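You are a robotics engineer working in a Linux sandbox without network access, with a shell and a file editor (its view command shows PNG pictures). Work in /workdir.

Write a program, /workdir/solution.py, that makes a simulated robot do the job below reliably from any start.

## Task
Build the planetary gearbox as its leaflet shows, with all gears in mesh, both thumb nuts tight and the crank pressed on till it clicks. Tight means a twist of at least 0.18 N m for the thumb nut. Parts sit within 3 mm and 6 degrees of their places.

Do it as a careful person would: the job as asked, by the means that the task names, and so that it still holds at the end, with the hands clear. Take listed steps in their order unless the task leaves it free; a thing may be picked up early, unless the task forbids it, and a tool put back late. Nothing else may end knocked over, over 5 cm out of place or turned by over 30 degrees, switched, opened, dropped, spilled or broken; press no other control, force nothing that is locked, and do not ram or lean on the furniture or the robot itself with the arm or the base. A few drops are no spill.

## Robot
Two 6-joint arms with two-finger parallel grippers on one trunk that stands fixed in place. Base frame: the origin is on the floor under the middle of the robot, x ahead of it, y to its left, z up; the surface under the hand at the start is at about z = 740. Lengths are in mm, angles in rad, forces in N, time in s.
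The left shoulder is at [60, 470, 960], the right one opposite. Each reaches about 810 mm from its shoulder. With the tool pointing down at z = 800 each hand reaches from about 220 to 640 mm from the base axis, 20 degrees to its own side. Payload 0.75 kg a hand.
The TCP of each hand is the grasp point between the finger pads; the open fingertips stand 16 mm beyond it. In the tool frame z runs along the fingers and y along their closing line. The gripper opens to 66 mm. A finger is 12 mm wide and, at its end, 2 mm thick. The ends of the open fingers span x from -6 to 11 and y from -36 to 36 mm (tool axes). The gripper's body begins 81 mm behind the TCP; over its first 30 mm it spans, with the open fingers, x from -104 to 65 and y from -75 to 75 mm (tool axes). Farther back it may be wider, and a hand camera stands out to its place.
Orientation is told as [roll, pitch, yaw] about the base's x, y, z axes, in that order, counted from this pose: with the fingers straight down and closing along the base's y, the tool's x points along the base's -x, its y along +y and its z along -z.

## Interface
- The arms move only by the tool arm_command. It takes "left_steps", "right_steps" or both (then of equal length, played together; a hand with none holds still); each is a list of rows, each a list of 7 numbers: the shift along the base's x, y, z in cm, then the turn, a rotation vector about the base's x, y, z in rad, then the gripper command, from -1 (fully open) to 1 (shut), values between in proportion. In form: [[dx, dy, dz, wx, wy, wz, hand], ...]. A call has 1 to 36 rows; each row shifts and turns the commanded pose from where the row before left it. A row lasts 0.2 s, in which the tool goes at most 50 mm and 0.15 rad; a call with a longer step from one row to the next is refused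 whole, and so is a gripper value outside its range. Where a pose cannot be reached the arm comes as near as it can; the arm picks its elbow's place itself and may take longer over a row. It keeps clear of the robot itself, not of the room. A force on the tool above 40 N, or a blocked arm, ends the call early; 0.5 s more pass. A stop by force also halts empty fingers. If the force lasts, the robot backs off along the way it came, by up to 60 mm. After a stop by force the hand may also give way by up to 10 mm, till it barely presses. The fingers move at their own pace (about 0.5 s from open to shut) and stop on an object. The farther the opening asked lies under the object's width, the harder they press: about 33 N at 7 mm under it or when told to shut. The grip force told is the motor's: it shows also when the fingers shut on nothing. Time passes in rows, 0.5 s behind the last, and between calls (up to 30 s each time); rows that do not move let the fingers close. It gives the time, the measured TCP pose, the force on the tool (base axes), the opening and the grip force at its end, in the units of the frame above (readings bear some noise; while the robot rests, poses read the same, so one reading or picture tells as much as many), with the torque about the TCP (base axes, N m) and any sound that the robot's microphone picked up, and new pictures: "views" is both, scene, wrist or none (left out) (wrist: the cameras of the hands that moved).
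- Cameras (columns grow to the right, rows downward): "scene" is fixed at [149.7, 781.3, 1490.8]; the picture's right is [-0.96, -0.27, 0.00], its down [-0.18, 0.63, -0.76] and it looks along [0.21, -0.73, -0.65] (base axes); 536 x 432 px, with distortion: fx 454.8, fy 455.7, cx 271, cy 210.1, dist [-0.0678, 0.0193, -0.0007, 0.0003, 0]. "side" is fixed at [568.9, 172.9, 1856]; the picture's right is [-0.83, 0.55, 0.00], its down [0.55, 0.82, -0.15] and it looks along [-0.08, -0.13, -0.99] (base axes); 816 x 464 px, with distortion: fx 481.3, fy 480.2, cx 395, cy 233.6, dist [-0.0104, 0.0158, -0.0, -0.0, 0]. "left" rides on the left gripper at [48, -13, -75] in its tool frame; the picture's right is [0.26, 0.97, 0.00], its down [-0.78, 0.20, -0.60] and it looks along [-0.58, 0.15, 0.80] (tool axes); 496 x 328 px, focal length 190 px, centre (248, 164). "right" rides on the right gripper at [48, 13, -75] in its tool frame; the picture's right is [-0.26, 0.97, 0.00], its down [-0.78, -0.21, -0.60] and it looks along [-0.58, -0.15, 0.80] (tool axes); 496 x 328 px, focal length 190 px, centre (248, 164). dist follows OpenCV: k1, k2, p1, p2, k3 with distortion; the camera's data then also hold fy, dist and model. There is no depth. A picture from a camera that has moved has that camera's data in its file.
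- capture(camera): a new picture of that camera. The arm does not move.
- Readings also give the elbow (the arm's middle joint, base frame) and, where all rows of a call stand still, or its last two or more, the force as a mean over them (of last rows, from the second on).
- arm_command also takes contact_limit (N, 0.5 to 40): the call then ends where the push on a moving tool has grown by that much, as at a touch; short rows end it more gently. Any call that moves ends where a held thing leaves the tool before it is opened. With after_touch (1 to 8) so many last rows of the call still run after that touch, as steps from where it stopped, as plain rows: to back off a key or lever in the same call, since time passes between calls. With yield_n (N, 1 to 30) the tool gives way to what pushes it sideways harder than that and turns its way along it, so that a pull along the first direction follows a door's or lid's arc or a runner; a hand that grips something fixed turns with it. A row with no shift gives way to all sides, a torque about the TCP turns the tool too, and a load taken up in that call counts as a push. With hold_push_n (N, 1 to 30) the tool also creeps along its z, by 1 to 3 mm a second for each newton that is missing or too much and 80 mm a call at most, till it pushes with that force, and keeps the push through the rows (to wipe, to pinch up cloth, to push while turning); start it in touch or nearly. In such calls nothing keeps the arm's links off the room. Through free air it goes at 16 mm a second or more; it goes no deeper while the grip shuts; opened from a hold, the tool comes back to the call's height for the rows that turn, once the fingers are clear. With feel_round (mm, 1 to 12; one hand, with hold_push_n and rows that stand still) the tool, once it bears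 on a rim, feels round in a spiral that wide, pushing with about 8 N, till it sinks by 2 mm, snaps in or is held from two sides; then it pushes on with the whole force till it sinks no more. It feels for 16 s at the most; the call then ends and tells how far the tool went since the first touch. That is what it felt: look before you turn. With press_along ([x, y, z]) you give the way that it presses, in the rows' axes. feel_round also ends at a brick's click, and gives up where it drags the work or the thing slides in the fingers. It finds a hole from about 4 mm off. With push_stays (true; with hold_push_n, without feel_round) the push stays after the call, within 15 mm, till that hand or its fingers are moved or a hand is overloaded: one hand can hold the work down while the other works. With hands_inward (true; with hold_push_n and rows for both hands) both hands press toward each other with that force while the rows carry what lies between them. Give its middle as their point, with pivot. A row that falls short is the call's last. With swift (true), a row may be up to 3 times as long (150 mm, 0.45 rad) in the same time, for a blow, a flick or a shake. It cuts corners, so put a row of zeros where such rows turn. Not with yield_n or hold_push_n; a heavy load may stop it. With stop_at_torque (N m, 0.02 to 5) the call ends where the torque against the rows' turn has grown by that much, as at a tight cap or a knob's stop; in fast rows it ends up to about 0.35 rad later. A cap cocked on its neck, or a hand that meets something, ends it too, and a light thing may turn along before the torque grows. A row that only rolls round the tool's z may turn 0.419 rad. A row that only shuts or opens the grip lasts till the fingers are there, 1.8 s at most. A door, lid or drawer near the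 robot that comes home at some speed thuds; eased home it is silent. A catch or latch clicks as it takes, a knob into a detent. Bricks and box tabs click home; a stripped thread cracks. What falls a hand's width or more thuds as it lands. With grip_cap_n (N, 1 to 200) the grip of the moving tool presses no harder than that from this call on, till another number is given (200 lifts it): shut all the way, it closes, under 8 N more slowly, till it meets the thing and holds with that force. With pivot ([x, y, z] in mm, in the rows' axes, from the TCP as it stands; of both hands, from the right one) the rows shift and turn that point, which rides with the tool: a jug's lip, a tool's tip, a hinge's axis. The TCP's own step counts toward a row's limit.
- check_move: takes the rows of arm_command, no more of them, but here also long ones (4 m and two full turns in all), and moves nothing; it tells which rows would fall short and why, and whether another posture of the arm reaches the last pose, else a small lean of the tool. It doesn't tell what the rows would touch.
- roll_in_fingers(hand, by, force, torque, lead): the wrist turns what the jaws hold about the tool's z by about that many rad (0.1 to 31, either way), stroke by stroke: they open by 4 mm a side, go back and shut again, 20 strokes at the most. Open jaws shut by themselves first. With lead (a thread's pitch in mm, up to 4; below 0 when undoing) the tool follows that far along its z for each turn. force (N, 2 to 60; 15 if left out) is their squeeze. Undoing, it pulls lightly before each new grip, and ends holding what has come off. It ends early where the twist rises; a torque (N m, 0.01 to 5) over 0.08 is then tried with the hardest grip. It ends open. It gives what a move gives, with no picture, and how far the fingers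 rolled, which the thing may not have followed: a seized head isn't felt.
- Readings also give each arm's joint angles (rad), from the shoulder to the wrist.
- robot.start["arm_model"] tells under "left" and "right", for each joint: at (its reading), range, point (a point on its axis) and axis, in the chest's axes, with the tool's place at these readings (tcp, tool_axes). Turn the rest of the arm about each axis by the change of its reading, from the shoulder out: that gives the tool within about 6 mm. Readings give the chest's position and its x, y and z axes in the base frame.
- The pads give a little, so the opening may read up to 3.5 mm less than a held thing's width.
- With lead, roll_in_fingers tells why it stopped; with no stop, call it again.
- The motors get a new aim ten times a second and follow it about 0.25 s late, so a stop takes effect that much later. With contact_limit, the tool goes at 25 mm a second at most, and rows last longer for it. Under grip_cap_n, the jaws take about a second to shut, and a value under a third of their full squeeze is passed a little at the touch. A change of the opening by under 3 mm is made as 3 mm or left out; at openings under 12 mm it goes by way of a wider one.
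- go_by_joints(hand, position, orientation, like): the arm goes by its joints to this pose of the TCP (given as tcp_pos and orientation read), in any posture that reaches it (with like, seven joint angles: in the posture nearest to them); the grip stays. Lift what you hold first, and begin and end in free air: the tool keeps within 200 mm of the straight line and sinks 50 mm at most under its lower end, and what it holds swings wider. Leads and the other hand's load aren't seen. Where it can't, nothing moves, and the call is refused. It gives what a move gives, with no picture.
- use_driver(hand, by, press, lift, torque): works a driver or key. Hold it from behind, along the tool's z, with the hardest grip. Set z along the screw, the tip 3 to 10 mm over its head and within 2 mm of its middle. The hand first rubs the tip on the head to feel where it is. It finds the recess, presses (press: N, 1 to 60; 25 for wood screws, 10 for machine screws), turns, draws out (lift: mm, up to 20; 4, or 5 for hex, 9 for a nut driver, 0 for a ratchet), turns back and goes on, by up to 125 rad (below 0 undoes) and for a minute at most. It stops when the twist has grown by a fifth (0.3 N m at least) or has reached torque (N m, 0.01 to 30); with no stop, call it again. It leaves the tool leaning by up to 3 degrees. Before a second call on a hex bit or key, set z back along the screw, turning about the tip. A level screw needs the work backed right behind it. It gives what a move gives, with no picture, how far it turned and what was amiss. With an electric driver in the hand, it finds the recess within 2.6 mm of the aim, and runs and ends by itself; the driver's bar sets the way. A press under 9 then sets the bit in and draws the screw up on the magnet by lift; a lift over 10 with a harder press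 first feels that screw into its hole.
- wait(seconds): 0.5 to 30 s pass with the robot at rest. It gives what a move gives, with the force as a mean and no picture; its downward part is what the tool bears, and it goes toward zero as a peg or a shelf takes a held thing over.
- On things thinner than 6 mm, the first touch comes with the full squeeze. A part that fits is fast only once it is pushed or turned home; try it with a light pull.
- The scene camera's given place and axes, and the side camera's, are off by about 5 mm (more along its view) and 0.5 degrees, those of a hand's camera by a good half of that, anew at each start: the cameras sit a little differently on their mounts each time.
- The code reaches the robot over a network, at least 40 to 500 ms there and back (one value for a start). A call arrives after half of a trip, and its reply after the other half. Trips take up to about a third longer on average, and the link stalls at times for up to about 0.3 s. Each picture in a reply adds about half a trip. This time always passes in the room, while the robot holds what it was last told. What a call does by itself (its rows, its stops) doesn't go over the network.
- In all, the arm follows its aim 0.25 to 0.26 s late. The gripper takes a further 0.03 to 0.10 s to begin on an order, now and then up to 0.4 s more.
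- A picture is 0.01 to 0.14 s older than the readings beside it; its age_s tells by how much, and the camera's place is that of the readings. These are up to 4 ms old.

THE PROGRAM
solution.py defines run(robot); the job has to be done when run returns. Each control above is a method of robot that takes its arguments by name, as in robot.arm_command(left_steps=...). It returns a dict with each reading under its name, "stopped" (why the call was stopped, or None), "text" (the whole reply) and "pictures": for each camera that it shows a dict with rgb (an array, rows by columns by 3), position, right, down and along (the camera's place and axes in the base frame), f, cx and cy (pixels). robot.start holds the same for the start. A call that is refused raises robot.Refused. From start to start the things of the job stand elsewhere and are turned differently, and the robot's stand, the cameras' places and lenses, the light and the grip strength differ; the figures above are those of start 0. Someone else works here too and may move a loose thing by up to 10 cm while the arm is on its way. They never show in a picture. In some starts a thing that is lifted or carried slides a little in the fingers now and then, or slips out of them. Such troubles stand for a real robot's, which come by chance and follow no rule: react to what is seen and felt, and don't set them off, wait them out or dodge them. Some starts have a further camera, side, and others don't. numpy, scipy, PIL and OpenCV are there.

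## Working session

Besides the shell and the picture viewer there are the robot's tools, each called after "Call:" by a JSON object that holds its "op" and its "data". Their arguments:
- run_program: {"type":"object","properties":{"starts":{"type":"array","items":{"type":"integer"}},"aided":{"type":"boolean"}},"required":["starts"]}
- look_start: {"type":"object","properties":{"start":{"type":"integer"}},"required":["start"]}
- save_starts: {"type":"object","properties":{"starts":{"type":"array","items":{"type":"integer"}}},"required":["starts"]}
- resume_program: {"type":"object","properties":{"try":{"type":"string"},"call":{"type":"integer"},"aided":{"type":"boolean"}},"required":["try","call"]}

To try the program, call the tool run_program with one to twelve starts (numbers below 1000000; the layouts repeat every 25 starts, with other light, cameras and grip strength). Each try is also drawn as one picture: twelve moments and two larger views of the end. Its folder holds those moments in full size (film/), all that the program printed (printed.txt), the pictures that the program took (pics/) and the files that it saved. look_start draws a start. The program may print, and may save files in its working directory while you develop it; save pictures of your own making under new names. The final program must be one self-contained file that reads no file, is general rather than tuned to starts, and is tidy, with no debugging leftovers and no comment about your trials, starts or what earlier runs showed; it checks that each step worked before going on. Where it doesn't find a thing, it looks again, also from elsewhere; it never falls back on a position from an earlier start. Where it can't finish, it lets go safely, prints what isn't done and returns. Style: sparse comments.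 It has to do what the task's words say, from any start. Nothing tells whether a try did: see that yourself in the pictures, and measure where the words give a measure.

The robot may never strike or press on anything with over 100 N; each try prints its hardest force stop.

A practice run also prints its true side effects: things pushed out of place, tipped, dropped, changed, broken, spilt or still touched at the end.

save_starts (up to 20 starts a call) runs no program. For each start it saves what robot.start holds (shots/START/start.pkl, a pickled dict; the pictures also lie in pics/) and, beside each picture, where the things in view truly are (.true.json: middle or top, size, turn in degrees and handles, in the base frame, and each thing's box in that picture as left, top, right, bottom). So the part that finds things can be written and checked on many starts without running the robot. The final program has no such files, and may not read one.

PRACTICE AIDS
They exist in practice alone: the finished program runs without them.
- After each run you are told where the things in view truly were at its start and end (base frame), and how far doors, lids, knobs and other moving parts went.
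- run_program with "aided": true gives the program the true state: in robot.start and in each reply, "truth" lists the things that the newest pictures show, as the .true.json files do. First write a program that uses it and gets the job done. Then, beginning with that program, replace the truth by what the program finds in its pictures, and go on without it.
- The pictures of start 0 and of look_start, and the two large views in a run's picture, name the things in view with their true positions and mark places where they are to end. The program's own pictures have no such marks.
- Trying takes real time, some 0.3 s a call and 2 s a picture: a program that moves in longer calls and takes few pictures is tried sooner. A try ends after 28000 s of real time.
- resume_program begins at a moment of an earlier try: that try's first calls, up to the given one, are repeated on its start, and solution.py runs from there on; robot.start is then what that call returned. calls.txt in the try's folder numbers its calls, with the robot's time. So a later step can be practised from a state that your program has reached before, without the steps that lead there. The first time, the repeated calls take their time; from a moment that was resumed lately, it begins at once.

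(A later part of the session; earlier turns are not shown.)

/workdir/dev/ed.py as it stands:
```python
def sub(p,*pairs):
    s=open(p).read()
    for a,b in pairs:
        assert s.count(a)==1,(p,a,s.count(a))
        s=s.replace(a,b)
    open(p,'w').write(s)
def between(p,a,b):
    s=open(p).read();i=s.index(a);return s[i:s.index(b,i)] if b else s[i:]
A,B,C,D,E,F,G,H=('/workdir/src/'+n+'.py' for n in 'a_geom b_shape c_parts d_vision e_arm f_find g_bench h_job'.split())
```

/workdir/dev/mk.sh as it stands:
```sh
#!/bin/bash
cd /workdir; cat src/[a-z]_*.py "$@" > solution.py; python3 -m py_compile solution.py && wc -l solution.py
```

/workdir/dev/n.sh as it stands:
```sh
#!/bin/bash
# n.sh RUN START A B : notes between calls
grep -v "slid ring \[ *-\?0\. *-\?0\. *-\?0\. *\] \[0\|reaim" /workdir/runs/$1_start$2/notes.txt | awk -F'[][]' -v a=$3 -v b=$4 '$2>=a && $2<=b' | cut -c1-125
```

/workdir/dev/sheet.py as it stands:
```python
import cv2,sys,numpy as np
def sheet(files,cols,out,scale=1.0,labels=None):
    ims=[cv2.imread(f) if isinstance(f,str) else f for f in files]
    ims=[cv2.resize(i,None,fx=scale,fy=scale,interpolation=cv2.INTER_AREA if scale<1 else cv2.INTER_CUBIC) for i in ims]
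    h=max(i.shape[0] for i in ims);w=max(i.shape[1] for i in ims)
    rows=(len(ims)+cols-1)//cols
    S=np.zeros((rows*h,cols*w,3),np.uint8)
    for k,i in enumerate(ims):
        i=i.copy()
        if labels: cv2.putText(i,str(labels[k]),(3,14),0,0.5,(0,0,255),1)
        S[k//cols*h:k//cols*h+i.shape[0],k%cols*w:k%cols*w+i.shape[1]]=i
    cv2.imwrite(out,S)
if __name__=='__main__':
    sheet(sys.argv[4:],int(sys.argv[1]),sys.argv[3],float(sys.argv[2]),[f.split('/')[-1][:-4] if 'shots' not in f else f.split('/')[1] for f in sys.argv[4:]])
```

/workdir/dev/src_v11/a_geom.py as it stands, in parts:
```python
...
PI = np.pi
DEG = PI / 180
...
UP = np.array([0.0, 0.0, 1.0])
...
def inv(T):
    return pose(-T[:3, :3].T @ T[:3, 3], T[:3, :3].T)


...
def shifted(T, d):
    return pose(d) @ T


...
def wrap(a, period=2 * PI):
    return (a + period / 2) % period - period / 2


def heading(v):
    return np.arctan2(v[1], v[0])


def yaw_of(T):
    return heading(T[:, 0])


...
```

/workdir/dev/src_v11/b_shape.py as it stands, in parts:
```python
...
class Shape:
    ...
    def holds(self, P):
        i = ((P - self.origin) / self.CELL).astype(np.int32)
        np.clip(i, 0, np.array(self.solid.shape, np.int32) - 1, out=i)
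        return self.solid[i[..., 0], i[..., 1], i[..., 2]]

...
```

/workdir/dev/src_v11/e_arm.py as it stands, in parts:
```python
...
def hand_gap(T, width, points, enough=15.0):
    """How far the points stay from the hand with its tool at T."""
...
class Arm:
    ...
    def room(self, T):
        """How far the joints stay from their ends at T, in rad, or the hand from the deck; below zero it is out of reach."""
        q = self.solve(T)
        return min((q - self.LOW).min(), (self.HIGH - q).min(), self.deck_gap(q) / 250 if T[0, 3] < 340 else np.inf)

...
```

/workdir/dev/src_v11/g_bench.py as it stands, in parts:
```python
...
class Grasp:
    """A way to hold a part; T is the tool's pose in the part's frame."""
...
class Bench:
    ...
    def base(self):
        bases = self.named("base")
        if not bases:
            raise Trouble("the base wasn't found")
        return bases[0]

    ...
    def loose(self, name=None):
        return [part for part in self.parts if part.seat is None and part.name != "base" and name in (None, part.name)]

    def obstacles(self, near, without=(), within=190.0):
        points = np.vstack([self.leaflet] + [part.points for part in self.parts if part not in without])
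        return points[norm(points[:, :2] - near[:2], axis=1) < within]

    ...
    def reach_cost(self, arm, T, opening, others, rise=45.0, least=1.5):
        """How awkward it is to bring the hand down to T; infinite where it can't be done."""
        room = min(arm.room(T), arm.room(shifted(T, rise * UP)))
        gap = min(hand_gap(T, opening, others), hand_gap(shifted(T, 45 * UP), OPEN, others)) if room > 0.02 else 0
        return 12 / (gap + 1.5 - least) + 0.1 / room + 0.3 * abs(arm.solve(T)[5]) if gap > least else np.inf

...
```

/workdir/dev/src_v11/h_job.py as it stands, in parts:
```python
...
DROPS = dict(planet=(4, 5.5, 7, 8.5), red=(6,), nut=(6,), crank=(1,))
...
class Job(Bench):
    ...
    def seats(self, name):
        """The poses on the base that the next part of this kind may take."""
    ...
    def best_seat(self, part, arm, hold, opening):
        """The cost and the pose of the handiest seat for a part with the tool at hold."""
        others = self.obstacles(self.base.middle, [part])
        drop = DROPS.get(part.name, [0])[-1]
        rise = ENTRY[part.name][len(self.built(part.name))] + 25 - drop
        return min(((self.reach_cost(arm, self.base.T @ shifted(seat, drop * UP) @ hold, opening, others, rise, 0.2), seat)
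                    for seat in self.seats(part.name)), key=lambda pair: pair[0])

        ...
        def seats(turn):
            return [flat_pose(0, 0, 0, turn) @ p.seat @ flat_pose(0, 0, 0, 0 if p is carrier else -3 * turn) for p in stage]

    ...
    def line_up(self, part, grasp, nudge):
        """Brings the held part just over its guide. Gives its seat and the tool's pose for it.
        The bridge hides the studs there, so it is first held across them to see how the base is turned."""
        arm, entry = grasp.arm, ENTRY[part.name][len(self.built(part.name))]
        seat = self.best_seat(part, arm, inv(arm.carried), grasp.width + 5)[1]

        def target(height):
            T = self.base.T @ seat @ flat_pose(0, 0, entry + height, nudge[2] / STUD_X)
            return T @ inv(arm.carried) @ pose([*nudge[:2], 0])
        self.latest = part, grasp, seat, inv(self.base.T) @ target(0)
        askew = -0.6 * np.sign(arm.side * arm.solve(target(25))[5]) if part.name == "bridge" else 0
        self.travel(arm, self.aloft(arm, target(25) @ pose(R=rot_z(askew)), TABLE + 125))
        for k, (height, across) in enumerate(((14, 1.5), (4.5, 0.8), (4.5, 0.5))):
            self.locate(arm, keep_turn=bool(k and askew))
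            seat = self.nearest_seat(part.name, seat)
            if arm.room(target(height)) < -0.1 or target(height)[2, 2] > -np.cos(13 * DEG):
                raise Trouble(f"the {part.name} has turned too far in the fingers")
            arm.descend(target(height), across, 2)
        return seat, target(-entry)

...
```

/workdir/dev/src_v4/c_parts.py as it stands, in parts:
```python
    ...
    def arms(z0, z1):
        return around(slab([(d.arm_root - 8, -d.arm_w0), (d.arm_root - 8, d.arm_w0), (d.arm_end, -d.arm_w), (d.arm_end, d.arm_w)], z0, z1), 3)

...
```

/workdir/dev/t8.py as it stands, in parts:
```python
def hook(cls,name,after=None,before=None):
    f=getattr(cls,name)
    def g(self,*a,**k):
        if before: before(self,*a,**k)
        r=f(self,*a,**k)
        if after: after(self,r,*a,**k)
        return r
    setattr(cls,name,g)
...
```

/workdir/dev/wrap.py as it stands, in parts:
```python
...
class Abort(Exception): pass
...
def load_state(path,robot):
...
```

View /workdir/dev/v/a.png

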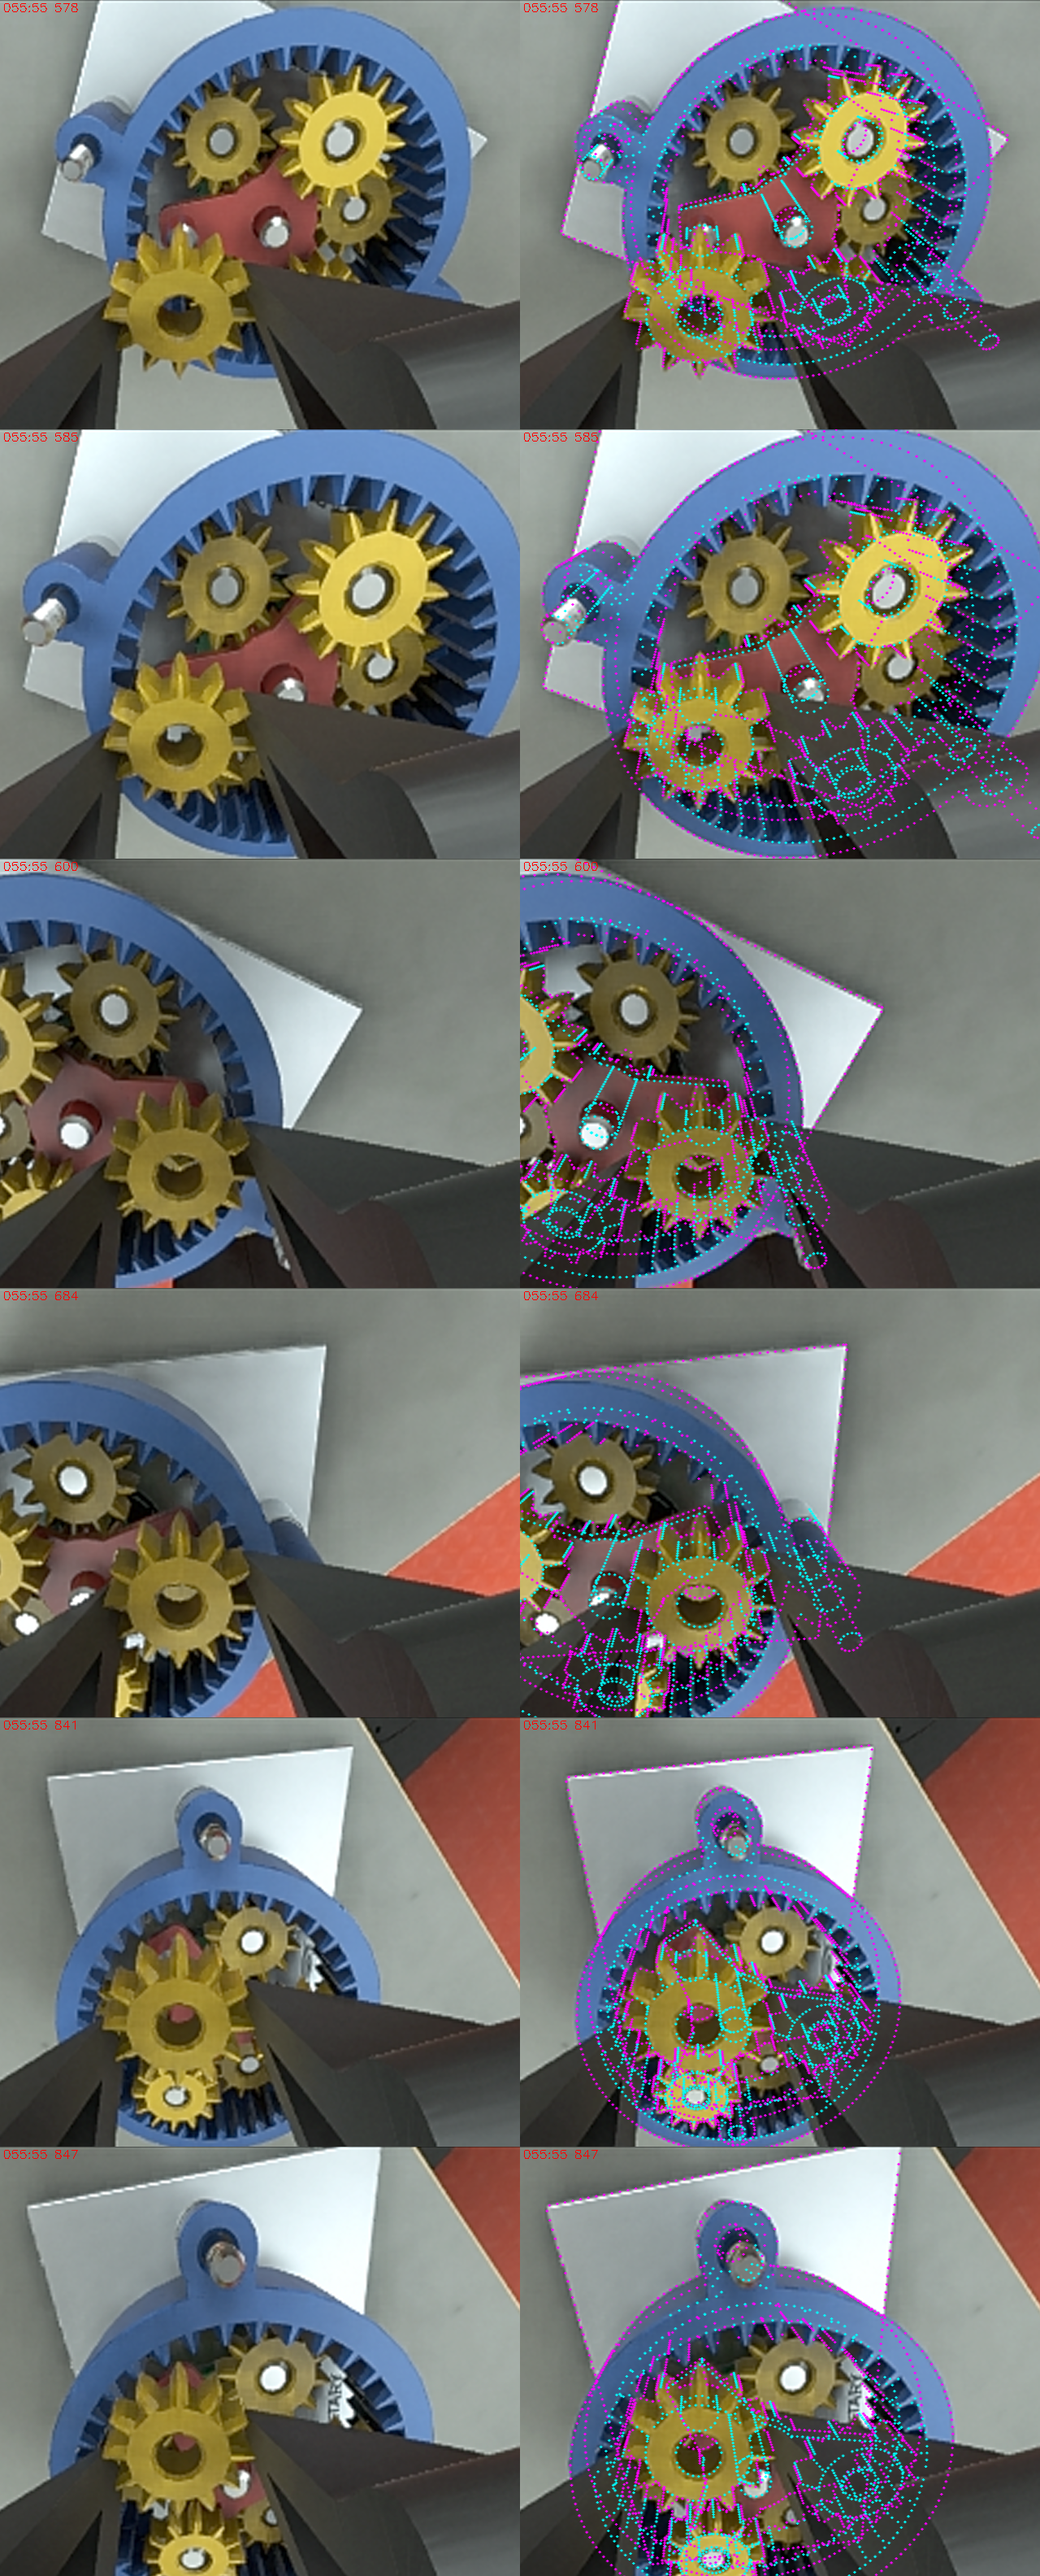

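```bash
cd /workdir; cat src/b_shape.py src/c_parts.py; ls runs/055_start55/*.pkl; sed -n 1,60p dev/lib.py
```

```text
# ---------------------------------------------------------------- shapes

class Shape:
    """A part made of upright cylinders (x, y, r, z0, z1), convex blocks and bores.

    It keeps sample points along its edges, and voxels to tell what it hides."""
    CELL = 0.5

    def __init__(self, paint, rounds=(), blocks=(), bores=(), metal=(), spacing=1.6):
        self.paint, self.spacing = paint, spacing
        self.rounds = [(*c, True) for c in rounds] + [(*c, False) for c in metal]
        corners = [np.array([[x - r, y - r, z0], [x + r, y + r, z1]]) for x, y, r, z0, z1, _ in self.rounds]
        corners = np.vstack(corners + list(blocks))
        self.low, self.high = corners.min(0), corners.max(0)
        self.origin = self.low - 2 * self.CELL
        self.solid = np.zeros(((self.high - self.origin) / self.CELL).astype(int) + 3, bool)
        edges = []
        for x, y, r, z0, z1, painted in self.rounds:
            self._fill_round(x, y, r, z0, z1, True)
            edges += [self._rim(x, y, r, z0, 1, -1, painted), self._rim(x, y, r, z1, 1, 1, painted)]
        cut = [(x, y, r, z0, z1, False) for x, y, r, z0, z1 in bores]
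        for c in cut:
            self._fill_round(*c)
        for block in blocks:
            edges += self._add_block(block)
        for c in cut:
            if c[2] < 20:
                self._fill_round(*c)
        for x, y, r, z0, z1 in bores:
            edges += [self._rim(x, y, r, z0, -1, -1, True), self._rim(x, y, r, z1, -1, 1, True)]
        edges = np.vstack(edges)
        P, N1, N2 = edges[:, :3], edges[:, 6:9], edges[:, 9:12]
        free = ~self.holds(P + 0.7 * N1 - 0.3 * N2) & ~self.holds(P + 0.7 * N2 - 0.3 * N1)
        blunt = (N1 * N2).sum(1) > 0.5
        self.edges = edges[np.where(blunt, ~self.holds(P + 0.6 * unit(N1 + N2)), free)]
        sides = [self._rim(x, y, r, z, 1, 1, 0)[:, :3] for x, y, r, z0, z1, _ in self.rounds for z in np.arange(z0 + 4, z1, 6)]
        skin = np.vstack([self.edges[:, :3], *sides])
        self.skin = skin[np.unique((skin / 3).round(), axis=0, return_index=True)[1]]

    def _cells(self, low, high):
        a, b = ((np.array([low, high]) - self.origin) / self.CELL).astype(int)
        box = tuple(slice(max(i, 0), min(j + 1, n)) for i, j, n in zip(a, b, self.solid.shape))
        axes = [(np.arange(s.start, s.stop) + 0.5) * self.CELL + o for s, o in zip(box, self.origin)]
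        return self.solid[box], np.meshgrid(*axes, indexing="ij", sparse=True)

    def _fill_round(self, x, y, r, z0, z1, value):
        cells, (X, Y, Z) = self._cells([x - r, y - r, z0], [x + r, y + r, z1])
        cells[((X - x) ** 2 + (Y - y) ** 2 < r * r) & (Z > z0) & (Z < z1)] = value

    def _rim(self, x, y, r, z, outward, upward, painted):
        a = np.linspace(0, 2 * PI, max(16, int(2 * PI * r / self.spacing)), endpoint=False)
        c, s, o = np.cos(a), np.sin(a), np.zeros(len(a))
        return np.c_[x + r * c, y + r * s, o + z, -s, c, o, outward * c, outward * s, o, o, o, o + upward, o + painted]

    def _add_block(self, V):
        hull = ConvexHull(V)
        cells, (X, Y, Z) = self._cells(V.min(0), V.max(0))
        inside = True
        for a, b, c, d in np.unique(hull.equations.round(5), axis=0):
            inside = inside & (a * X + b * Y + c * Z + d < 0)
        cells |= inside
        edges = []
        for i, others in enumerate(hull.neighbors):
            for j in others[others > i]:
                n1, n2 = hull.equations[i, :3], hull.equations[j, :3]
                if n1 @ n2 < 0.99:
                    a, b = V[np.intersect1d(hull.simplices[i], hull.simplices[j])]
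                    n = int(norm(b - a) / self.spacing + 0.3)
                    along = (np.arange(n)[:, None] + 0.5) / max(n, 1)
                    edges.append(np.c_[a + along * (b - a), np.tile(np.r_[unit(b - a), n1, n2, 1], (n, 1))])
        return edges

    def holds(self, P):
        i = ((P - self.origin) / self.CELL).astype(np.int32)
        np.clip(i, 0, np.array(self.solid.shape, np.int32) - 1, out=i)
        return self.solid[i[..., 0], i[..., 1], i[..., 2]]

    def blocks_rays(self, eye, P, beyond=False):
        """Whether the part lies on the way from the eye to each point (or behind it)."""
        length = norm(P - eye, axis=1)
        D = (P - eye) / length[:, None] + 1e-9
        a, b = (self.low - eye) / D, (self.high - eye) / D
        near, far = np.maximum(np.minimum(a, b).max(1), 0), np.maximum(a, b).min(1)
        near, far = (np.maximum(near, length), far) if beyond else (near, np.minimum(far, length))
        hit = np.zeros(len(P), bool)
        k = np.flatnonzero(far > near)
        if len(k):
            n = int(min((far - near)[k].max() / 0.9, 70)) + 2
            t = near[k, None] + (far - near)[k, None] * np.linspace(0, 1, n)
            hit[k] = self.holds(eye + t[..., None] * D[k, None]).any(1)
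        return hit

    def outline(self, eye):
        """The edge points seen from the eye: place, tangent, outward direction, and whether
        the part's paint ends there."""
        rows = [self.edges]
        for x, y, r, z0, z1, painted in self.rounds:
            d = eye[:2] - [x, y]
            if norm(d) > r + 1:
                z = np.arange(z0 + 1, z1 - 0.5, self.spacing)
                for side in (-1, 1):
                    n = polar(1, heading(d) + side * np.arccos(r / norm(d)))
                    toward = 0.1 * np.r_[unit(d), 0]
                    row = np.r_[x + r * n[0], y + r * n[1], 0, UP, n + toward, n - toward, painted]
                    rows.append(row + np.outer(z, np.eye(13)[2]))
        E = np.vstack(rows)
        view = unit(eye - E[:, :3])
        f1, f2 = (E[:, 6:9] * view).sum(1), (E[:, 9:12] * view).sum(1)
        rim = (f1 > 0) != (f2 > 0)
        crease = (np.minimum(f1, f2) > 0.15) & ((E[:, 6:9] * E[:, 9:12]).sum(1) < 0.3)
        keep = (rim | crease) & (np.abs((E[:, 3:6] * view).sum(1)) < 0.97)
        E, view, rim = E[keep], view[keep], rim[keep]
        P, mean = E[:, :3], unit(E[:, 6:9] + E[:, 9:12])
        out = unit(np.cross(E[:, 3:6], view))
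        out *= np.where((out * mean).sum(1) < 0, -1, 1)[:, None]
        probe = P + 0.6 * np.where(rim[:, None], out, mean)
        seen = ~self.blocks_rays(eye, probe)
        border = rim & (E[:, 12] > 0) & ~self.blocks_rays(eye, probe + 0.3 * out, beyond=True)
        return P[seen], E[seen, 3:6], out[seen], border[seen]


def slab(outline, z0, z1):
    return np.array([[x, y, z] for z in (z0, z1) for x, y in outline], float)


def around(block, n):
    return [block @ rot_z(2 * PI * k / n).T for k in range(n)]


def tooth(root, tip, root_half, tip_half, height, point, drop):
    """A tooth on the x axis, with pointed ends."""
    flanks = slab([(root, -root_half), (root, root_half), (tip, -tip_half), (tip, tip_half)], point, height - point)
    return np.vstack([flanks, [[root, 0, 0], [root, 0, height], [tip, 0, drop], [tip, 0, height - drop]]])


# ---------------------------------------------------------------- the parts

STUD_X, STUD_TOP = 62.0, 92.0
PLATE = np.array([77.3, 54.3])
PINS = np.array([polar(30, k * 2 * PI / 3) for k in range(3)])
CARRIERS, METAL = ("green", "red"), ("sun", "bearing")


def cuboid(x, y, z0, z1):
    return slab([(-x, -y), (x, -y), (x, y), (-x, y)], z0, z1)


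def teeth(height):
    return around(tooth(11.5, 17.1, 2.2, 0.6, height, 1.4, 0.9), 12)


def carrier_arms(z0, z1):
    return around(slab([(5, -12), (5, 12), (37.3, -6.3), (37.3, 6.3)], z0, z1), 3)


def at_pins(z0, z1):
    return [(x, y, 5, z0, z1) for x, y, _ in PINS]


def at_studs(r, z0, z1):
    return [(x, 0, r, z0, z1) for x in (-STUD_X, STUD_X)]


def toppled(name, angle):
    R = rot_y(-angle * DEG)
    return pose([-12 * R[0, 2], 0, -(SHAPES[name].skin @ R[2]).min()], R)


SHAPES = dict(
    base=Shape(None, [*at_studs(8.6, 10, 31), *at_studs(2.5, 31, 82), *at_studs(2.5, 82, STUD_TOP), (0, 0, 4.8, 10, 65)],
               [cuboid(*PLATE, 4, 10)], spacing=2.5),
    bearing=Shape(None, [(0, 0, 11.8, 0, 3.1), (0, 0, 10.6, 3.1, 5.9), (0, 0, 11.8, 5.9, 9)],
                  bores=[(0, 0, 5.3, 0, 8), (0, 0, 6, 8, 9)], spacing=1.0),
    planet=Shape("yellow", [(0, 0, 12, 0, 14)], teeth(14), [(0, 0, 5.2, 0, 14)], spacing=1.3),
    ring=Shape("blue", [(0, 0, 54.5, 0, 20), *at_studs(8.3, 0, 20)], around(tooth(48.3, 43, 3.1, 0.7, 20, 1.8, 0.6), 36),
               [(0, 0, 47.8, 0, 20), *at_studs(3.9, 0, 20)], spacing=2.2),
    green=Shape("green", [(0, 0, 23.7, 0, 12), (0, 0, 16, 12, 17)], carrier_arms(12, 17), [(0, 0, 5.2, 0, 17)], at_pins(17, 29)),
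    red=Shape("red", [(0, 0, 12, 0, 15), (0, 0, 16, 15, 20)], carrier_arms(15, 20) + teeth(16), [(0, 0, 5.2, 0, 20)], at_pins(20, 32.2)),
    sun=Shape(None, [(0, 0, 12, 0, 15), (0, 0, 9, 15, 25), (0, 0, 6, 25, 36)], teeth(15), spacing=1.3),
    bridge=Shape("glossy black", [], [cuboid(72, 18, 0, 8)], [(0, 0, 9.5, 0, 8), *at_studs(3.2, 0, 8)], spacing=2.0),
    nut=Shape("glossy black", [(0, 0, 12.5, 4, 14)], [], [(0, 0, 3.3, 0, 14)], [(0, 0, 8, 0, 4)], spacing=1.0),
    crank=Shape("orange", [(0, 0, 12, 0, 11.5), (34.2, 0, 8.2, 0, 7.8), (34.2, 0, 7, 7.8, 30.4)],
                [slab([(8, -8.4), (8, 8.4), (34.2, -8.2), (34.2, 8.2)], 0, 7.8)], [(0, 0, 6.4, 0, 11.5)], spacing=1.2))
PERIOD = dict(base=PI, bearing=0, planet=PI / 6, ring=PI, green=2 * PI / 3, red=2 * PI / 3, sun=PI / 6, bridge=PI, nut=0, crank=2 * PI)
COUNT = dict(base=1, bearing=1, planet=6, ring=2, green=1, red=1, sun=1, bridge=1, nut=2, crank=1)
# How the parts can lie on the table: upright, the crank also on either side, and a carrier that has fallen
# with its first arm up, tilted by one of these angles.
RESTS = {name: [np.eye(4)] for name in SHAPES}
RESTS["crank"] += [pose([0, 0, 12], rot_y(6.8 * DEG) @ rot([side * 92 * DEG, 0, 0])) for side in (-1, 1)]
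RESTS["green"] += [toppled("green", angle) for angle in (90, 109, 179.5)]
RESTS["red"] += [toppled("red", angle) for angle in (90, 65, 109, 179.5)]
runs/055_start55/log.pkl
runs/055_start55/state1076.pkl
runs/055_start55/state1120.pkl
runs/055_start55/state123.pkl
runs/055_start55/state1313.pkl
runs/055_start55/state1401.pkl
runs/055_start55/state174.pkl
runs/055_start55/state215.pkl
runs/055_start55/state246.pkl
runs/055_start55/state272.pkl
runs/055_start55/state301.pkl
runs/055_start55/state350.pkl
runs/055_start55/state381.pkl
runs/055_start55/state427.pkl
runs/055_start55/state473.pkl
runs/055_start55/state49.pkl
runs/055_start55/state542.pkl
runs/055_start55/state858.pkl
runs/055_start55/state886.pkl
runs/055_start55/state922.pkl
runs/055_start55/state945.pkl
import sys,glob,pickle,os,time,json
sys.path.insert(0,'/workdir/dev')
exec(''.join(open(f).read() for f in sorted(glob.glob('/workdir/src/[a-z]_*.py'))))
from sheet import sheet
np.set_printoptions(precision=2,suppress=True,linewidth=200)
_s=open('/workdir/dev/ov.py').read()
exec(_s[_s.index('NAMES='):_s.index('def dark_free')])
def rundir(run,start=None): return sorted(glob.glob(f'/workdir/runs/{int(run):03d}_start'+('*' if start is None else str(start))))[0]
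def readlog(path,first=False):
    L=[];f=open(path,'rb')
    while True:
        try: e=pickle.load(f)
        except (EOFError,pickle.UnpicklingError): return L
        if isinstance(e,list): return e
        L.append(e)
        if first: return L
def load(run,start=None):
    d=rundir(run,start);L=readlog(d+'/log.pkl')
    if len(L[0]['reply'].get('pictures') or {})<2:
        for d0 in sorted(glob.glob('/workdir/runs/*_'+d.split('_')[-1]+'/log.pkl'))[::-1]:
            st=readlog(d0,True)[0]
            if len(st['reply'].get('pictures') or {})>2: L[0]=st;break
    return L
class Fake:
    def __init__(s,start): s.start=start
def replay(L):
    """arms and the pictures they took"""
    st=L[0]['reply'];arms={h:Arm(Fake(st),h) for h in('left','right')}
    for h,a in arms.items(): a.find_mount([st['pictures'][h]])
    pics=[]
    for e in L:
        if e['kind']=='call':
            r=e['reply']
            if 'left_tcp_pos' in r:
                for a in arms.values(): a.take(r)
            for h in arms:
                if h in (r.get('pictures') or {}):
                    p=arms[h].view(r['pictures'][h]);p.truth=r.get('truth');p.n=e['n'];pics.append(p)
    return arms,pics
def masked(pic):
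    im=pic.raw[:,:,::-1].astype(np.uint8).copy()
    cs,_=cv2.findContours((pic.free<.5).astype(np.uint8),cv2.RETR_LIST,cv2.CHAIN_APPROX_SIMPLE)
    cv2.drawContours(im,cs,-1,(255,0,255),1);return im
```

```bash
cd /workdir; cat > dev/q55.py <<'EOF'
exec(open('/workdir/dev/lib.py').read())
exec(open('/workdir/dev/wrap.py').read().split("DEBUG=[False];PROXY=[None]")[1].split('def hook')[0])
J=load_state('/workdir/runs/055_start55/state542.pkl',None)
part=J.loose('planet')[0];arm=J.arms[1]
g=Grasp(arm,part,*holds('planet',0)[0],0)
others=J.obstacles(J.base.middle,[part])
print('base',J.base.T[:3,3],yaw_of(J.base.T)/DEG)
for dz in (0,-1,1):
  print('dz',dz)
  for seat in J.seats('planet'):
    hold=shifted(g.T,dz*UP)
    T=J.base.T@seat@hold
    rad=heading(seat[:3,3]);cl=heading((seat@hold)[:3,1])
    print(round(wrap(cl-rad,PI)/DEG), 'room %.2f'%arm.room(shifted(T,8.5*UP)), [round(float(hand_gap(shifted(T,d*UP),38,others)),1) for d in DROPS['planet']],
      'cost %.1f'%J.reach_cost(arm,shifted(T,8.5*UP),38,others,15+25-8.5,0.2))
EOF
python3 dev/q55.py; grep -n "pick planet" runs/055_start55/notes.txt
```

```text
base [342.8   -9.14 739.03] 49.18812921380147
dz 0
-48 room 0.34 [-0.9, -1.0, -0.7, 0.5] cost 7.6
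-18 room 0.38 [0.3, 0.1, -0.0, 0.5] cost 7.4
12 room 0.41 [0.9, 0.7, 0.6, 0.5] cost 7.2
42 room 0.38 [-1.3, -0.8, -0.2, 0.5] cost 7.1
72 room 0.35 [-1.2, -1.0, -0.4, 1.0] cost 5.6
-78 room 0.37 [-0.7, -0.2, 0.2, 1.0] cost 5.7
-48 room 0.33 [-0.9, -1.0, -0.7, 0.5] cost 7.2
-18 room 0.26 [0.3, 0.1, -0.0, 0.5] cost 7.5
12 room 0.24 [0.9, 0.7, 0.6, 0.5] cost 7.7
42 room 0.24 [-1.3, -0.8, -0.2, 0.5] cost 7.8
72 room -0.15 [-1.2, -1.0, -0.4, 1.0] cost inf
-78 room 0.35 [-0.7, -0.2, 0.3, 1.0] cost 6.4
dz -1
-48 room 0.34 [-1.2, -0.9, -1.1, -0.5] cost inf
-18 room 0.38 [0.4, 0.2, 0.1, -0.1] cost inf
12 room 0.41 [0.9, 0.8, 0.7, 0.5] cost 7.1
42 room 0.38 [-1.3, -1.1, -0.6, -0.2] cost inf
72 room 0.35 [-1.1, -1.2, -0.8, -0.0] cost inf
-78 room 0.37 [-1.1, -0.5, -0.1, 0.4] cost 7.3
-48 room 0.33 [-1.2, -0.9, -1.1, -0.5] cost inf
-18 room 0.26 [0.3, 0.2, 0.1, -0.1] cost inf
12 room 0.24 [0.9, 0.8, 0.7, 0.5] cost 7.6
42 room 0.24 [-1.3, -1.2, -0.6, -0.2] cost inf
72 room -0.15 [-1.1, -1.2, -0.8, -0.0] cost inf
-78 room 0.35 [-1.1, -0.5, 0.0, 0.5] cost 7.7
dz 1
-48 room 0.34 [-0.9, -0.9, 0.0, 1.5] cost 5.2
-18 room 0.38 [0.2, 0.0, 0.0, 1.5] cost 5.0
12 room 0.41 [0.8, 0.6, 0.5, 1.5] cost 4.8
42 room 0.38 [-1.0, -0.4, 0.2, 1.5] cost 4.7
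72 room 0.35 [-1.1, -0.6, 0.5, 2.0] cost 4.0
-78 room 0.37 [-0.3, 0.0, 0.6, 2.0] cost 4.1
-48 room 0.33 [-0.9, -0.9, 0.0, 1.5] cost 4.9
-18 room 0.26 [0.2, 0.0, 0.0, 1.5] cost 5.1
12 room 0.24 [0.8, 0.6, 0.5, 1.5] cost 5.3
42 room 0.24 [-1.0, -0.4, 0.2, 1.5] cost 5.5
72 room -0.15 [-1.1, -0.6, 0.5, 2.0] cost inf
-78 room 0.35 [-0.3, 0.2, 0.7, 2.0] cost 4.8
34:[255] pick planet right lean 0 at [ 549.3 -220.5  740. ] w 32.1 cost 1.2
40:[283] pick planet right lean 0 at [ 625.  -301.2  740.4] w 31.8 cost 2.7
45:[314] pick planet right lean -22 at [ 621.5 -121.   740.9] w 32.1 cost 3.5
48:[336] pick planet right lean 0 at [ 531.4 -224.   739.7] w 32.1 cost 1.2
65:[436] pick planet right lean -29 at [ 668.6 -197.6  741.7] w 32.0 cost 3.5
68:[455] pick planet right lean 0 at [ 560.2 -299.8  739.7] w 32.1 cost 1.2
73:[485] pick planet left lean -29 at [555.3  19.3 740.4] w 32.0 cost 3.5
76:[505] pick planet left lean 0 at [425.2 105.7 739.3] w 32.0 cost 1.5
84:[554] pick planet right lean -44 at [638.  -60.3 742.2] w 32.1 cost 4.9
87:[576] pick planet right lean 0 at [ 531.2 -239.1  740.1] w 32.1 cost 1.2
116:[839] pick planet right lean 0 at [ 530.7 -238.7  739.8] w 32.1 cost 1.1
```

```bash
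cd /workdir; cat > dev/tries.py <<'EOF'
import sys,glob,re,collections
for pat in sys.argv[1:]:
  for f in sorted(glob.glob(f'/workdir/runs/{pat}_start*/notes.txt')):
    out=[];n=0;last=None
    for l in open(f):
        m=re.match(r'\[(\d+)\] (\w+) ?(\w*)',l)
        if not m: continue
        k,w,p=m.groups()
        if w=='lower' and p!='None': n+=1
        if w in('pick','put'): n=0 if w=='pick' else n
        if w=='inserted' or 'go in' in l:
            if n>2: out.append(f'{p if w=="inserted" else "FAIL"}@{k}:{n}')
            n=0
        if w=='stands' and 'False' in l: out.append('NOTSEATED '+p)
        if w=='tighten': out.append('T'+l.split()[2])
    print(f.split('/')[3],' '.join(out))
EOF
python3 dev/tries.py 048 049 055
```

```text
048_start15 planet@277:3 planet@488:4 T0.32 T0.3
048_start19 T0.32 T0.31
048_start23 ring@431:4 T0.3 T0.3
048_start27 ring@477:4 T0.3 T0.23 T0.31
048_start28 T0.31 T0.31
048_start29 T0.3 T0.31
048_start32 ring@269:4 ring@634:8 T0.31 T0.28 T0.32
048_start33 T0.31 T0.31
048_start34 T0.29 T0.33
048_start35 ring@374:4 T0.32 T0.33
049_start40 planet@444:3 sun@658:14 T0.28 T0.3 T0.2 T0.31
049_start41 ring@637:8 T0.35 T0.3
049_start42 T0.28 T0.32 T0.31
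049_start43 ring@277:4 bridge@647:3 T0.18 T0.32 T0.26 T0.33
049_start44 green@208:3 planet@368:7 sun@652:7 T0.39 T0.2 T0.32
049_start45 green@263:8 ring@359:4 sun@744:8 FAIL@912:12 bridge@1013:4 T0.31 T0.3
049_start46 sun@497:4 T0.31 T0.3
049_start47 ring@273:6 T0.31 T0.3
049_start48 ring@491:10 T0.32 T0.3
049_start49 planet@753:14 sun@853:3 T0.32 T0.34
055_start50 ring@371:10 planet@477:3 ring@564:4 T0.3 T0.32
055_start51 ring@297:8 T0.31 T0.3
055_start52 ring@383:8 ring@546:4 T0.31 T0.31
055_start53 green@213:3 planet@358:3 red@428:3 planet@660:11 sun@714:3 T0.31 T0.31
055_start54 T0.31 T0.3
055_start55 bearing@170:4 green@211:3 planet@538:4 FAIL@773:24 T0.31 T0.18 T0.26 T0.33
055_start56 ring@533:4 T0.34 T0.3
055_start57 ring@440:4 T0.33 T0.31
055_start58 ring@280:3 sun@598:4 T0.23 T0.32 T0.31 crank@1017:4
055_start59 ring@224:4 ring@446:8 T0.31 T0.31
```

```bash
cd /workdir; dev/n.sh 055 53 540 665 | cut -c1-110; dev/n.sh 049 49 620 755 | cut -c1-110; dev/n.sh 049 44 300 370 | cut -c1-110; dev/n.sh 049 40 520 660 | cut -c1-110
```

```text
[545] lower planet short 0.3 miss [-1.3 -1.2] F [-2.  -0.5  7.4]
[548] put [ 577.5 -407.1  740. ]
[560] pick planet right lean 0 at [ 579.8 -406.3  740.1] w 32.2 cost 1.1
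[574] lower planet short 6.9 miss [-0.6  0.3] F [-1.  -2.6 14.9]
[579] lower planet short 7.0 miss [-1.7 -0.2] F [-3.3 -5.9 11.4]
[589] lower planet short 6.1 miss [0.3 0.1] F [-0.7 -1.2 10.9]
[594] lower planet short 6.5 miss [-0.4  0. ] F [-3.4 -5.6 10.7]
[607] lower planet short 2.2 miss [-0.1  0.1] F [-3.3 -3.5  9. ]
[612] lower planet short 2.3 miss [-1.6  0.7] F [ 1.1 -1.5 11. ]
[626] lower planet short 5.3 miss [0.4 0.5] F [-3.5 -5.3 10.9]
[631] lower planet short 3.9 miss [ 0.4 -0.1] F [-3.8 -4.9 10.4]
[646] lower planet short 6.8 miss [-0.1 -0.3] F [-2.  -3.8 12. ]
[651] lower planet short 5.8 miss [-0.1 -0.1] F [-1.6 -3.7 12.3]
[660] lower planet short -2.7 miss [1.1 1.2] F [-1.4 -3.1  1.7]
[660] inserted planet [-1.3  0.2  2.8]
[664] stands planet 1.3 True score 0.50 [-0.5  0.2] None
[664] STEP 13 the sun
[625] pick planet right lean 0 at [ 470.7 -135.4  740.3] w 32.1 cost 1.1
[640] lower planet short 5.7 miss [-0.4  0. ] F [-2.7 -4.5  7.4]
[645] lower planet short 5.5 miss [-1.7 -0.3] F [-1.4 -2.6 10.2]
[660] lower planet short 6.9 miss [-0.8 -0.2] F [-0.3 -2.4 13.1]
[665] lower planet short 5.6 miss [-0.7  0.3] F [-1.2 -3.1 12.4]
[678] lower planet short 6.8 miss [-0.5  0.5] F [-2.8 -5.5  8.4]
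[683] lower planet short 5.4 miss [-2.  1.] F [ 0.1  0.4 13.8]
[695] lower planet short 7.6 miss [-1.9 -1.9] F [ 1.3  2.1 12.2]
[700] lower planet short 7.2 miss [-2.4 -2.4] F [ 1.7  2.5 10.3]
[709] lower planet short 5.4 miss [-0.7  0.9] F [ 0.2  1.1 13.2]
[714] lower planet short 4.1 miss [-0.6  0.6] F [-5.  -6.4  8.6]
[731] lower planet short 6.3 miss [-0.7 -0.2] F [-1.  -1.6  8.3]
[736] lower planet short 5.6 miss [-1.8 -0.8] F [-2.3 -2.6 11.2]
[749] lower planet short 3.9 miss [-0.9  0.9] F [ 0.   0.8 11.6]
[753] lower planet short -3.7 miss [0.1 1.1] F [-0.4 -2.2  1.6]
[753] inserted planet [-0.6  2.1  1.8]
[302] pick planet right lean 0 at [ 427.6 -337.7  739.1] w 32.1 cost 1.0
[317] lower planet short 10.4 miss [-1.8 -2.3] F [ 3.4  5.4 10.6]
[322] lower planet short 10.7 miss [-1.4 -1.8] F [-3.9 -4.6  4.8]
[334] lower planet short 10.3 miss [-1.5 -2.7] F [-1.7 -3.1  8.1]
[339] lower planet short 9.9 miss [-1.9 -2.6] F [0.8 1.4 8.8]
[349] lower planet short 7.2 miss [-1. -2.] F [-5.2 -6.9  7.4]
[354] lower planet short 7.1 miss [-2.2 -2.7] F [5.  7.2 9.7]
[368] lower planet short 2.1 miss [-0.8 -1.4] F [ 0.7 -0.5  2.6]
[368] inserted planet [0.8 0.7 6.1]
[526] lower planet short -2.6 miss [0.7 0.4] F [0.9 1.6 1.2]
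[526] inserted planet [-0.4  0.4  1.4]
[530] stands planet 1.0 True score 0.55 [0.1 0. ] None
[530] STEP 13 the sun
[544] pick sun right lean 0 at [ 587.6 -241.7  738.7] w 16.4 cost 1.4
[560] lower sun short 11.6 miss [-1.1 -1.8] F [-1.6 -0.1  9.4]
[565] lower sun short 10.9 miss [-1.  -2.9] F [-1.8 -5.  10.3]
[575] lower sun short 11.8 miss [-1.4 -2. ] F [ 1.5  4.6 12. ]
[580] lower sun short 12.1 miss [-2.  -2.8] F [ 0.2 -0.7  8.1]
[593] lower sun short 12.7 miss [-1.8 -1.5] F [ 1.2  1.3 11. ]
[598] lower sun short 9.8 miss [-0.5 -1.1] F [-3.8 -4.7  9.6]
[608] lower sun short 12.6 miss [ 0.  -0.6] F [-3.1 -4.6  8.4]
[613] lower sun short 12.3 miss [-0.6 -3.3] F [-3.2 -3.8  8.7]
[621] lower sun short 12.4 miss [-1.2 -1.8] F [-1.7 -2.6  9.5]
[626] lower sun short 12.5 miss [-0.9 -2.4] F [-3.8 -5.3  8.4]
[640] lower sun short 12.4 miss [-1.7 -1.7] F [-3.2 -4.3  9.5]
[645] lower sun short 12.5 miss [-1.1 -3. ] F [-1.2 -1.   9.5]
[656] lower sun short 7.3 miss [-0.3  0.5] F [-1.1 -1.9 11.3]
[658] lower sun short -0.9 miss [-0.3  0.6] F [0.3 0.1 7.7]
[658] inserted sun [ 1.   0.3 -0.9]
```

```bash
cd /workdir; cat > /tmp/p.py <<'EOF'
exec(open('/workdir/dev/ed.py').read())
sub(H,("""        seat = self.best_seat(part, arm, inv(arm.carried), grasp.width + 5)[1]
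""","""        # For a planet the planned hold counts, for which the fingers close along the ring's wall.
        seat = self.best_seat(part, arm, grasp.T if part.name == "planet" else inv(arm.carried), grasp.width + 5)[1]
"""))
EOF
python3 /tmp/p.py; cat dev/wrap.py; ls runs/055_start53/state*; ls runs/049_start49/state*; cat runs/055_start55/calls.txt | sed -n 540,545p
```

```text
# ======== dev only ========
import pickle, time, os, traceback, sys
np.set_printoptions(precision=2, suppress=True, linewidth=200)
LOG = []
def rec(kind, **kw):
    if not OUT: OUT.append(open('log.pkl','wb'))
    LOG.append(dict(kind=kind, **kw));pickle.dump(LOG[-1],OUT[0]);del LOG[:-60]
OUT=[]
class Abort(Exception): pass
LIMIT=[1700]
class Proxy:
    def __init__(s, robot):
        s._r, s.start, s.Refused, s.n, s.truth, s.t = robot, robot.start, robot.Refused, 0, {}, 0
    def __getattr__(s, name):
        f = getattr(s._r, name)
        def call(**kw):
            if s.n>LIMIT[0]: raise Abort()
            r = f(**kw); s.n += 1; s.t = r.get('t', s.t)
            rec('call', name=name, args=kw, reply=r, n=s.n)
            return r
        return call
_go = Arm.go
def go(self, *poses, **kw):
    b = dict(q0=self.q.copy(), aim0=self.aim.copy(), lag=self.lag.copy(), want=self.solve(poses[-1]))
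    out = _go(self, *poses, **kw)
    rec('go', hand=self.name, q=self.q.copy(), aim=self.aim.copy(), miss=self.tool[:3, 3] - poses[-1][:3, 3], free=kw.get('free', True) and not out, **b)
    return out
Arm.go = go
def dump():
    OUT[0].flush()

NAMES={'gearbox base':'base','thrust bearing':'bearing','pulley carrier':'green','geared carrier':'red','ring gear':'ring','planet gear':'planet','sun gear':'sun','bridge bar':'bridge','thumb nut':'nut','hand crank':'crank'}
def truth(name, near):
    for e in LOG[::-1][:40]:
        T=[t for t in (e.get('reply') or {}).get('truth') or [] if NAMES.get(t['name'])==name and norm(np.array(t['centre'])-near)<40]
        if T:
            t=min(T,key=lambda t:norm(np.array(t['centre'])-near));return f"{t['centre']} yaw {t['yaw']} tilt {t['tilt']} z {t['foot_top_z']}"
_fit=fit_pose
def fit_pose(pic, parts, T, spread, screens=(), *a, **kw):
    f=_fit(pic, parts, T, spread, screens, *a, **kw)
    nm=lambda s:next((n for n in SHAPES if SHAPES[n] is s),'?')
    if DEBUG[0]: rec('fit',n=PROXY[0].n,who=sys._getframe(1).f_code.co_name,parts=[(nm(s),p) for s,p in parts],T0=T,T=f.T,score=f.score,share=f.share,count=f.count,info=f.info,spread=spread,screens=[(nm(s),p) for s,p in screens],eye=pic.eye if pic.arm else None,mount=pic.arm.mount if pic.arm else None)
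    return f
DEBUG=[False];PROXY=[None]
def save_state(B,tag=''):
    keep=B.robot
    class P(pickle.Pickler):
        def persistent_id(s,o):
            if o is keep: return 'robot'
            if isinstance(o,Shape): return next(n for n in SHAPES if SHAPES[n] is o)
        def reducer_override(s,o):
            if type(o).__name__ in CLASSES and type(o) is globals()[type(o).__name__]:
                return dict,([('__cls',type(o).__name__)],),None,None,iter((k,v) for k,v in o.__dict__.items() if k!='reply')
            return NotImplemented
    P(open(f'state{keep.n}.pkl','wb')).dump(B)
CLASSES=('Bench','Job','Arm','Part','Sighting','Fit','Grasp')
def load_state(path,robot):
    class U(pickle.Unpickler):
        def persistent_load(s,i): return robot if i=='robot' else SHAPES[i]
    memo={}
    def fix(o):
        if id(o) in memo: return memo[id(o)][1]
        if isinstance(o,dict) and '__cls' in o:
            n=object.__new__(globals()[o['__cls']]);memo[id(o)]=(o,n)
            for k,v in o.items():
                if k!='__cls': setattr(n,k,fix(v))
            return n
        if isinstance(o,list): return [fix(v) for v in o]
        if isinstance(o,tuple): return tuple(fix(v) for v in o)
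        if isinstance(o,dict): return {k:fix(v) for k,v in o.items()}
        return o
    return fix(U(open(path,'rb')).load())
runs/055_start53/state1092.pkl
runs/055_start53/state1200.pkl
runs/055_start53/state156.pkl
runs/055_start53/state217.pkl
runs/055_start53/state249.pkl
runs/055_start53/state286.pkl
runs/055_start53/state317.pkl
runs/055_start53/state362.pkl
runs/055_start53/state432.pkl
runs/055_start53/state458.pkl
runs/055_start53/state49.pkl
runs/055_start53/state491.pkl
runs/055_start53/state525.pkl
runs/055_start53/state664.pkl
runs/055_start53/state718.pkl
runs/055_start53/state760.pkl
runs/055_start53/state792.pkl
runs/055_start53/state918.pkl
runs/055_start53/state951.pkl
runs/055_start53/state99.pkl
runs/049_start49/state1027.pkl
runs/049_start49/state1054.pkl
runs/049_start49/state1179.pkl
runs/049_start49/state1259.pkl
runs/049_start49/state170.pkl
runs/049_start49/state202.pkl
runs/049_start49/state312.pkl
runs/049_start49/state358.pkl
runs/049_start49/state391.pkl
runs/049_start49/state423.pkl
runs/049_start49/state451.pkl
runs/049_start49/state49.pkl
runs/049_start49/state490.pkl
runs/049_start49/state552.pkl
runs/049_start49/state587.pkl
runs/049_start49/state757.pkl
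runs/049_start49/state812.pkl
runs/049_start49/state857.pkl
runs/049_start49/state882.pkl
runs/049_start49/state905.pkl
540 1151.8 s arm_command
541 1154.1 s arm_command
542 1154.4 s capture
543 1161.0 s arm_command
544 1166.6 s arm_command
545 1166.8 s capture
```

```bash
cd /workdir; cat > dev/cfg.py <<'EOF'
RESUME[0]='/workdir/runs/055_start55/state542.pkl'
def _stop(B,r,name): raise Abort()
hook(Job,'build',_stop)
EOF
dev/mk.sh dev/wrap.py dev/t8.py dev/cfg.py
```

```text
2063 solution.py
```

Call:
{"op": "resume_program", "data": {"try": "055_start55", "call": 542}}

```text
start 55: the program ran to its end; ended at 1270 s after 53 calls; force stops 0; side effects: none; picture: runs/056_start55/film.png
truly, at the start (base frame, mm): gearbox base middle [456.0, 69.0, 786.0], turned -88.0 degrees; thrust bearing middle [381.0, -83.0, 744.0], turned 41.0 degrees; pulley carrier middle [502.0, -335.0, 755.0], turned 177.0 degrees; geared carrier middle [431.0, -204.0, 756.0], turned 64.0 degrees; ring gear middle [561.0, 303.0, 750.0], turned -82.0 degrees; ring gear middle [359.0, 337.0, 750.0], turned 113.0 degrees; planet gear middle [663.0, -207.0, 747.0], turned 167.0 degrees; planet gear middle [635.0, -69.0, 747.0], turned 89.0 degrees; planet gear middle [552.0, 11.0, 747.0], turned -65.0 degrees; planet gear middle [616.0, -130.0, 747.0], turned -38.0 degrees; planet gear middle [543.0, -227.0, 747.0], turned 2.0 degrees; planet gear middle [618.0, -311.0, 747.0], turned 112.0 degrees; sun gear middle [285.0, 148.0, 758.0], turned 118.0 degrees; bridge bar middle [343.0, 23.0, 744.0], turned -92.0 degrees; thumb nut middle [531.0, 437.0, 747.0], turned 169.0 degrees; thumb nut middle [587.0, 90.0, 747.0], turned 120.0 degrees
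truly, at the end (base frame, mm): gearbox base middle [341.0, -16.0, 786.0], turned -131.0 degrees; thrust bearing middle [342.0, -16.0, 754.0], turned 27.0 degrees; pulley carrier middle [335.0, -18.0, 774.0], turned -161.0 degrees; geared carrier middle [336.0, -11.0, 792.0], turned 134.0 degrees; ring gear middle [341.0, -16.0, 781.0], turned -131.0 degrees; ring gear middle [341.0, -17.0, 801.0], turned 49.0 degrees; planet gear middle [320.0, 5.0, 803.0], turned -167.0 degrees; planet gear middle [333.0, -45.0, 803.0], turned 131.0 degrees; planet gear middle [370.0, -8.0, 803.0], turned -141.0 degrees; planet gear middle [364.0, -36.0, 783.0], turned -115.0 degrees; planet gear middle [347.0, 13.0, 783.0], turned 65.0 degrees; planet gear middle [313.0, -26.0, 783.0], turned 7.0 degrees; sun gear middle [285.0, 148.0, 758.0], turned 118.0 degrees; bridge bar middle [349.0, 221.0, 744.0], turned -12.0 degrees; thumb nut middle [531.0, 437.0, 747.0], turned 169.0 degrees; thumb nut middle [587.0, 90.0, 747.0], turned 120.0 degrees
ABORTED at the planet
```

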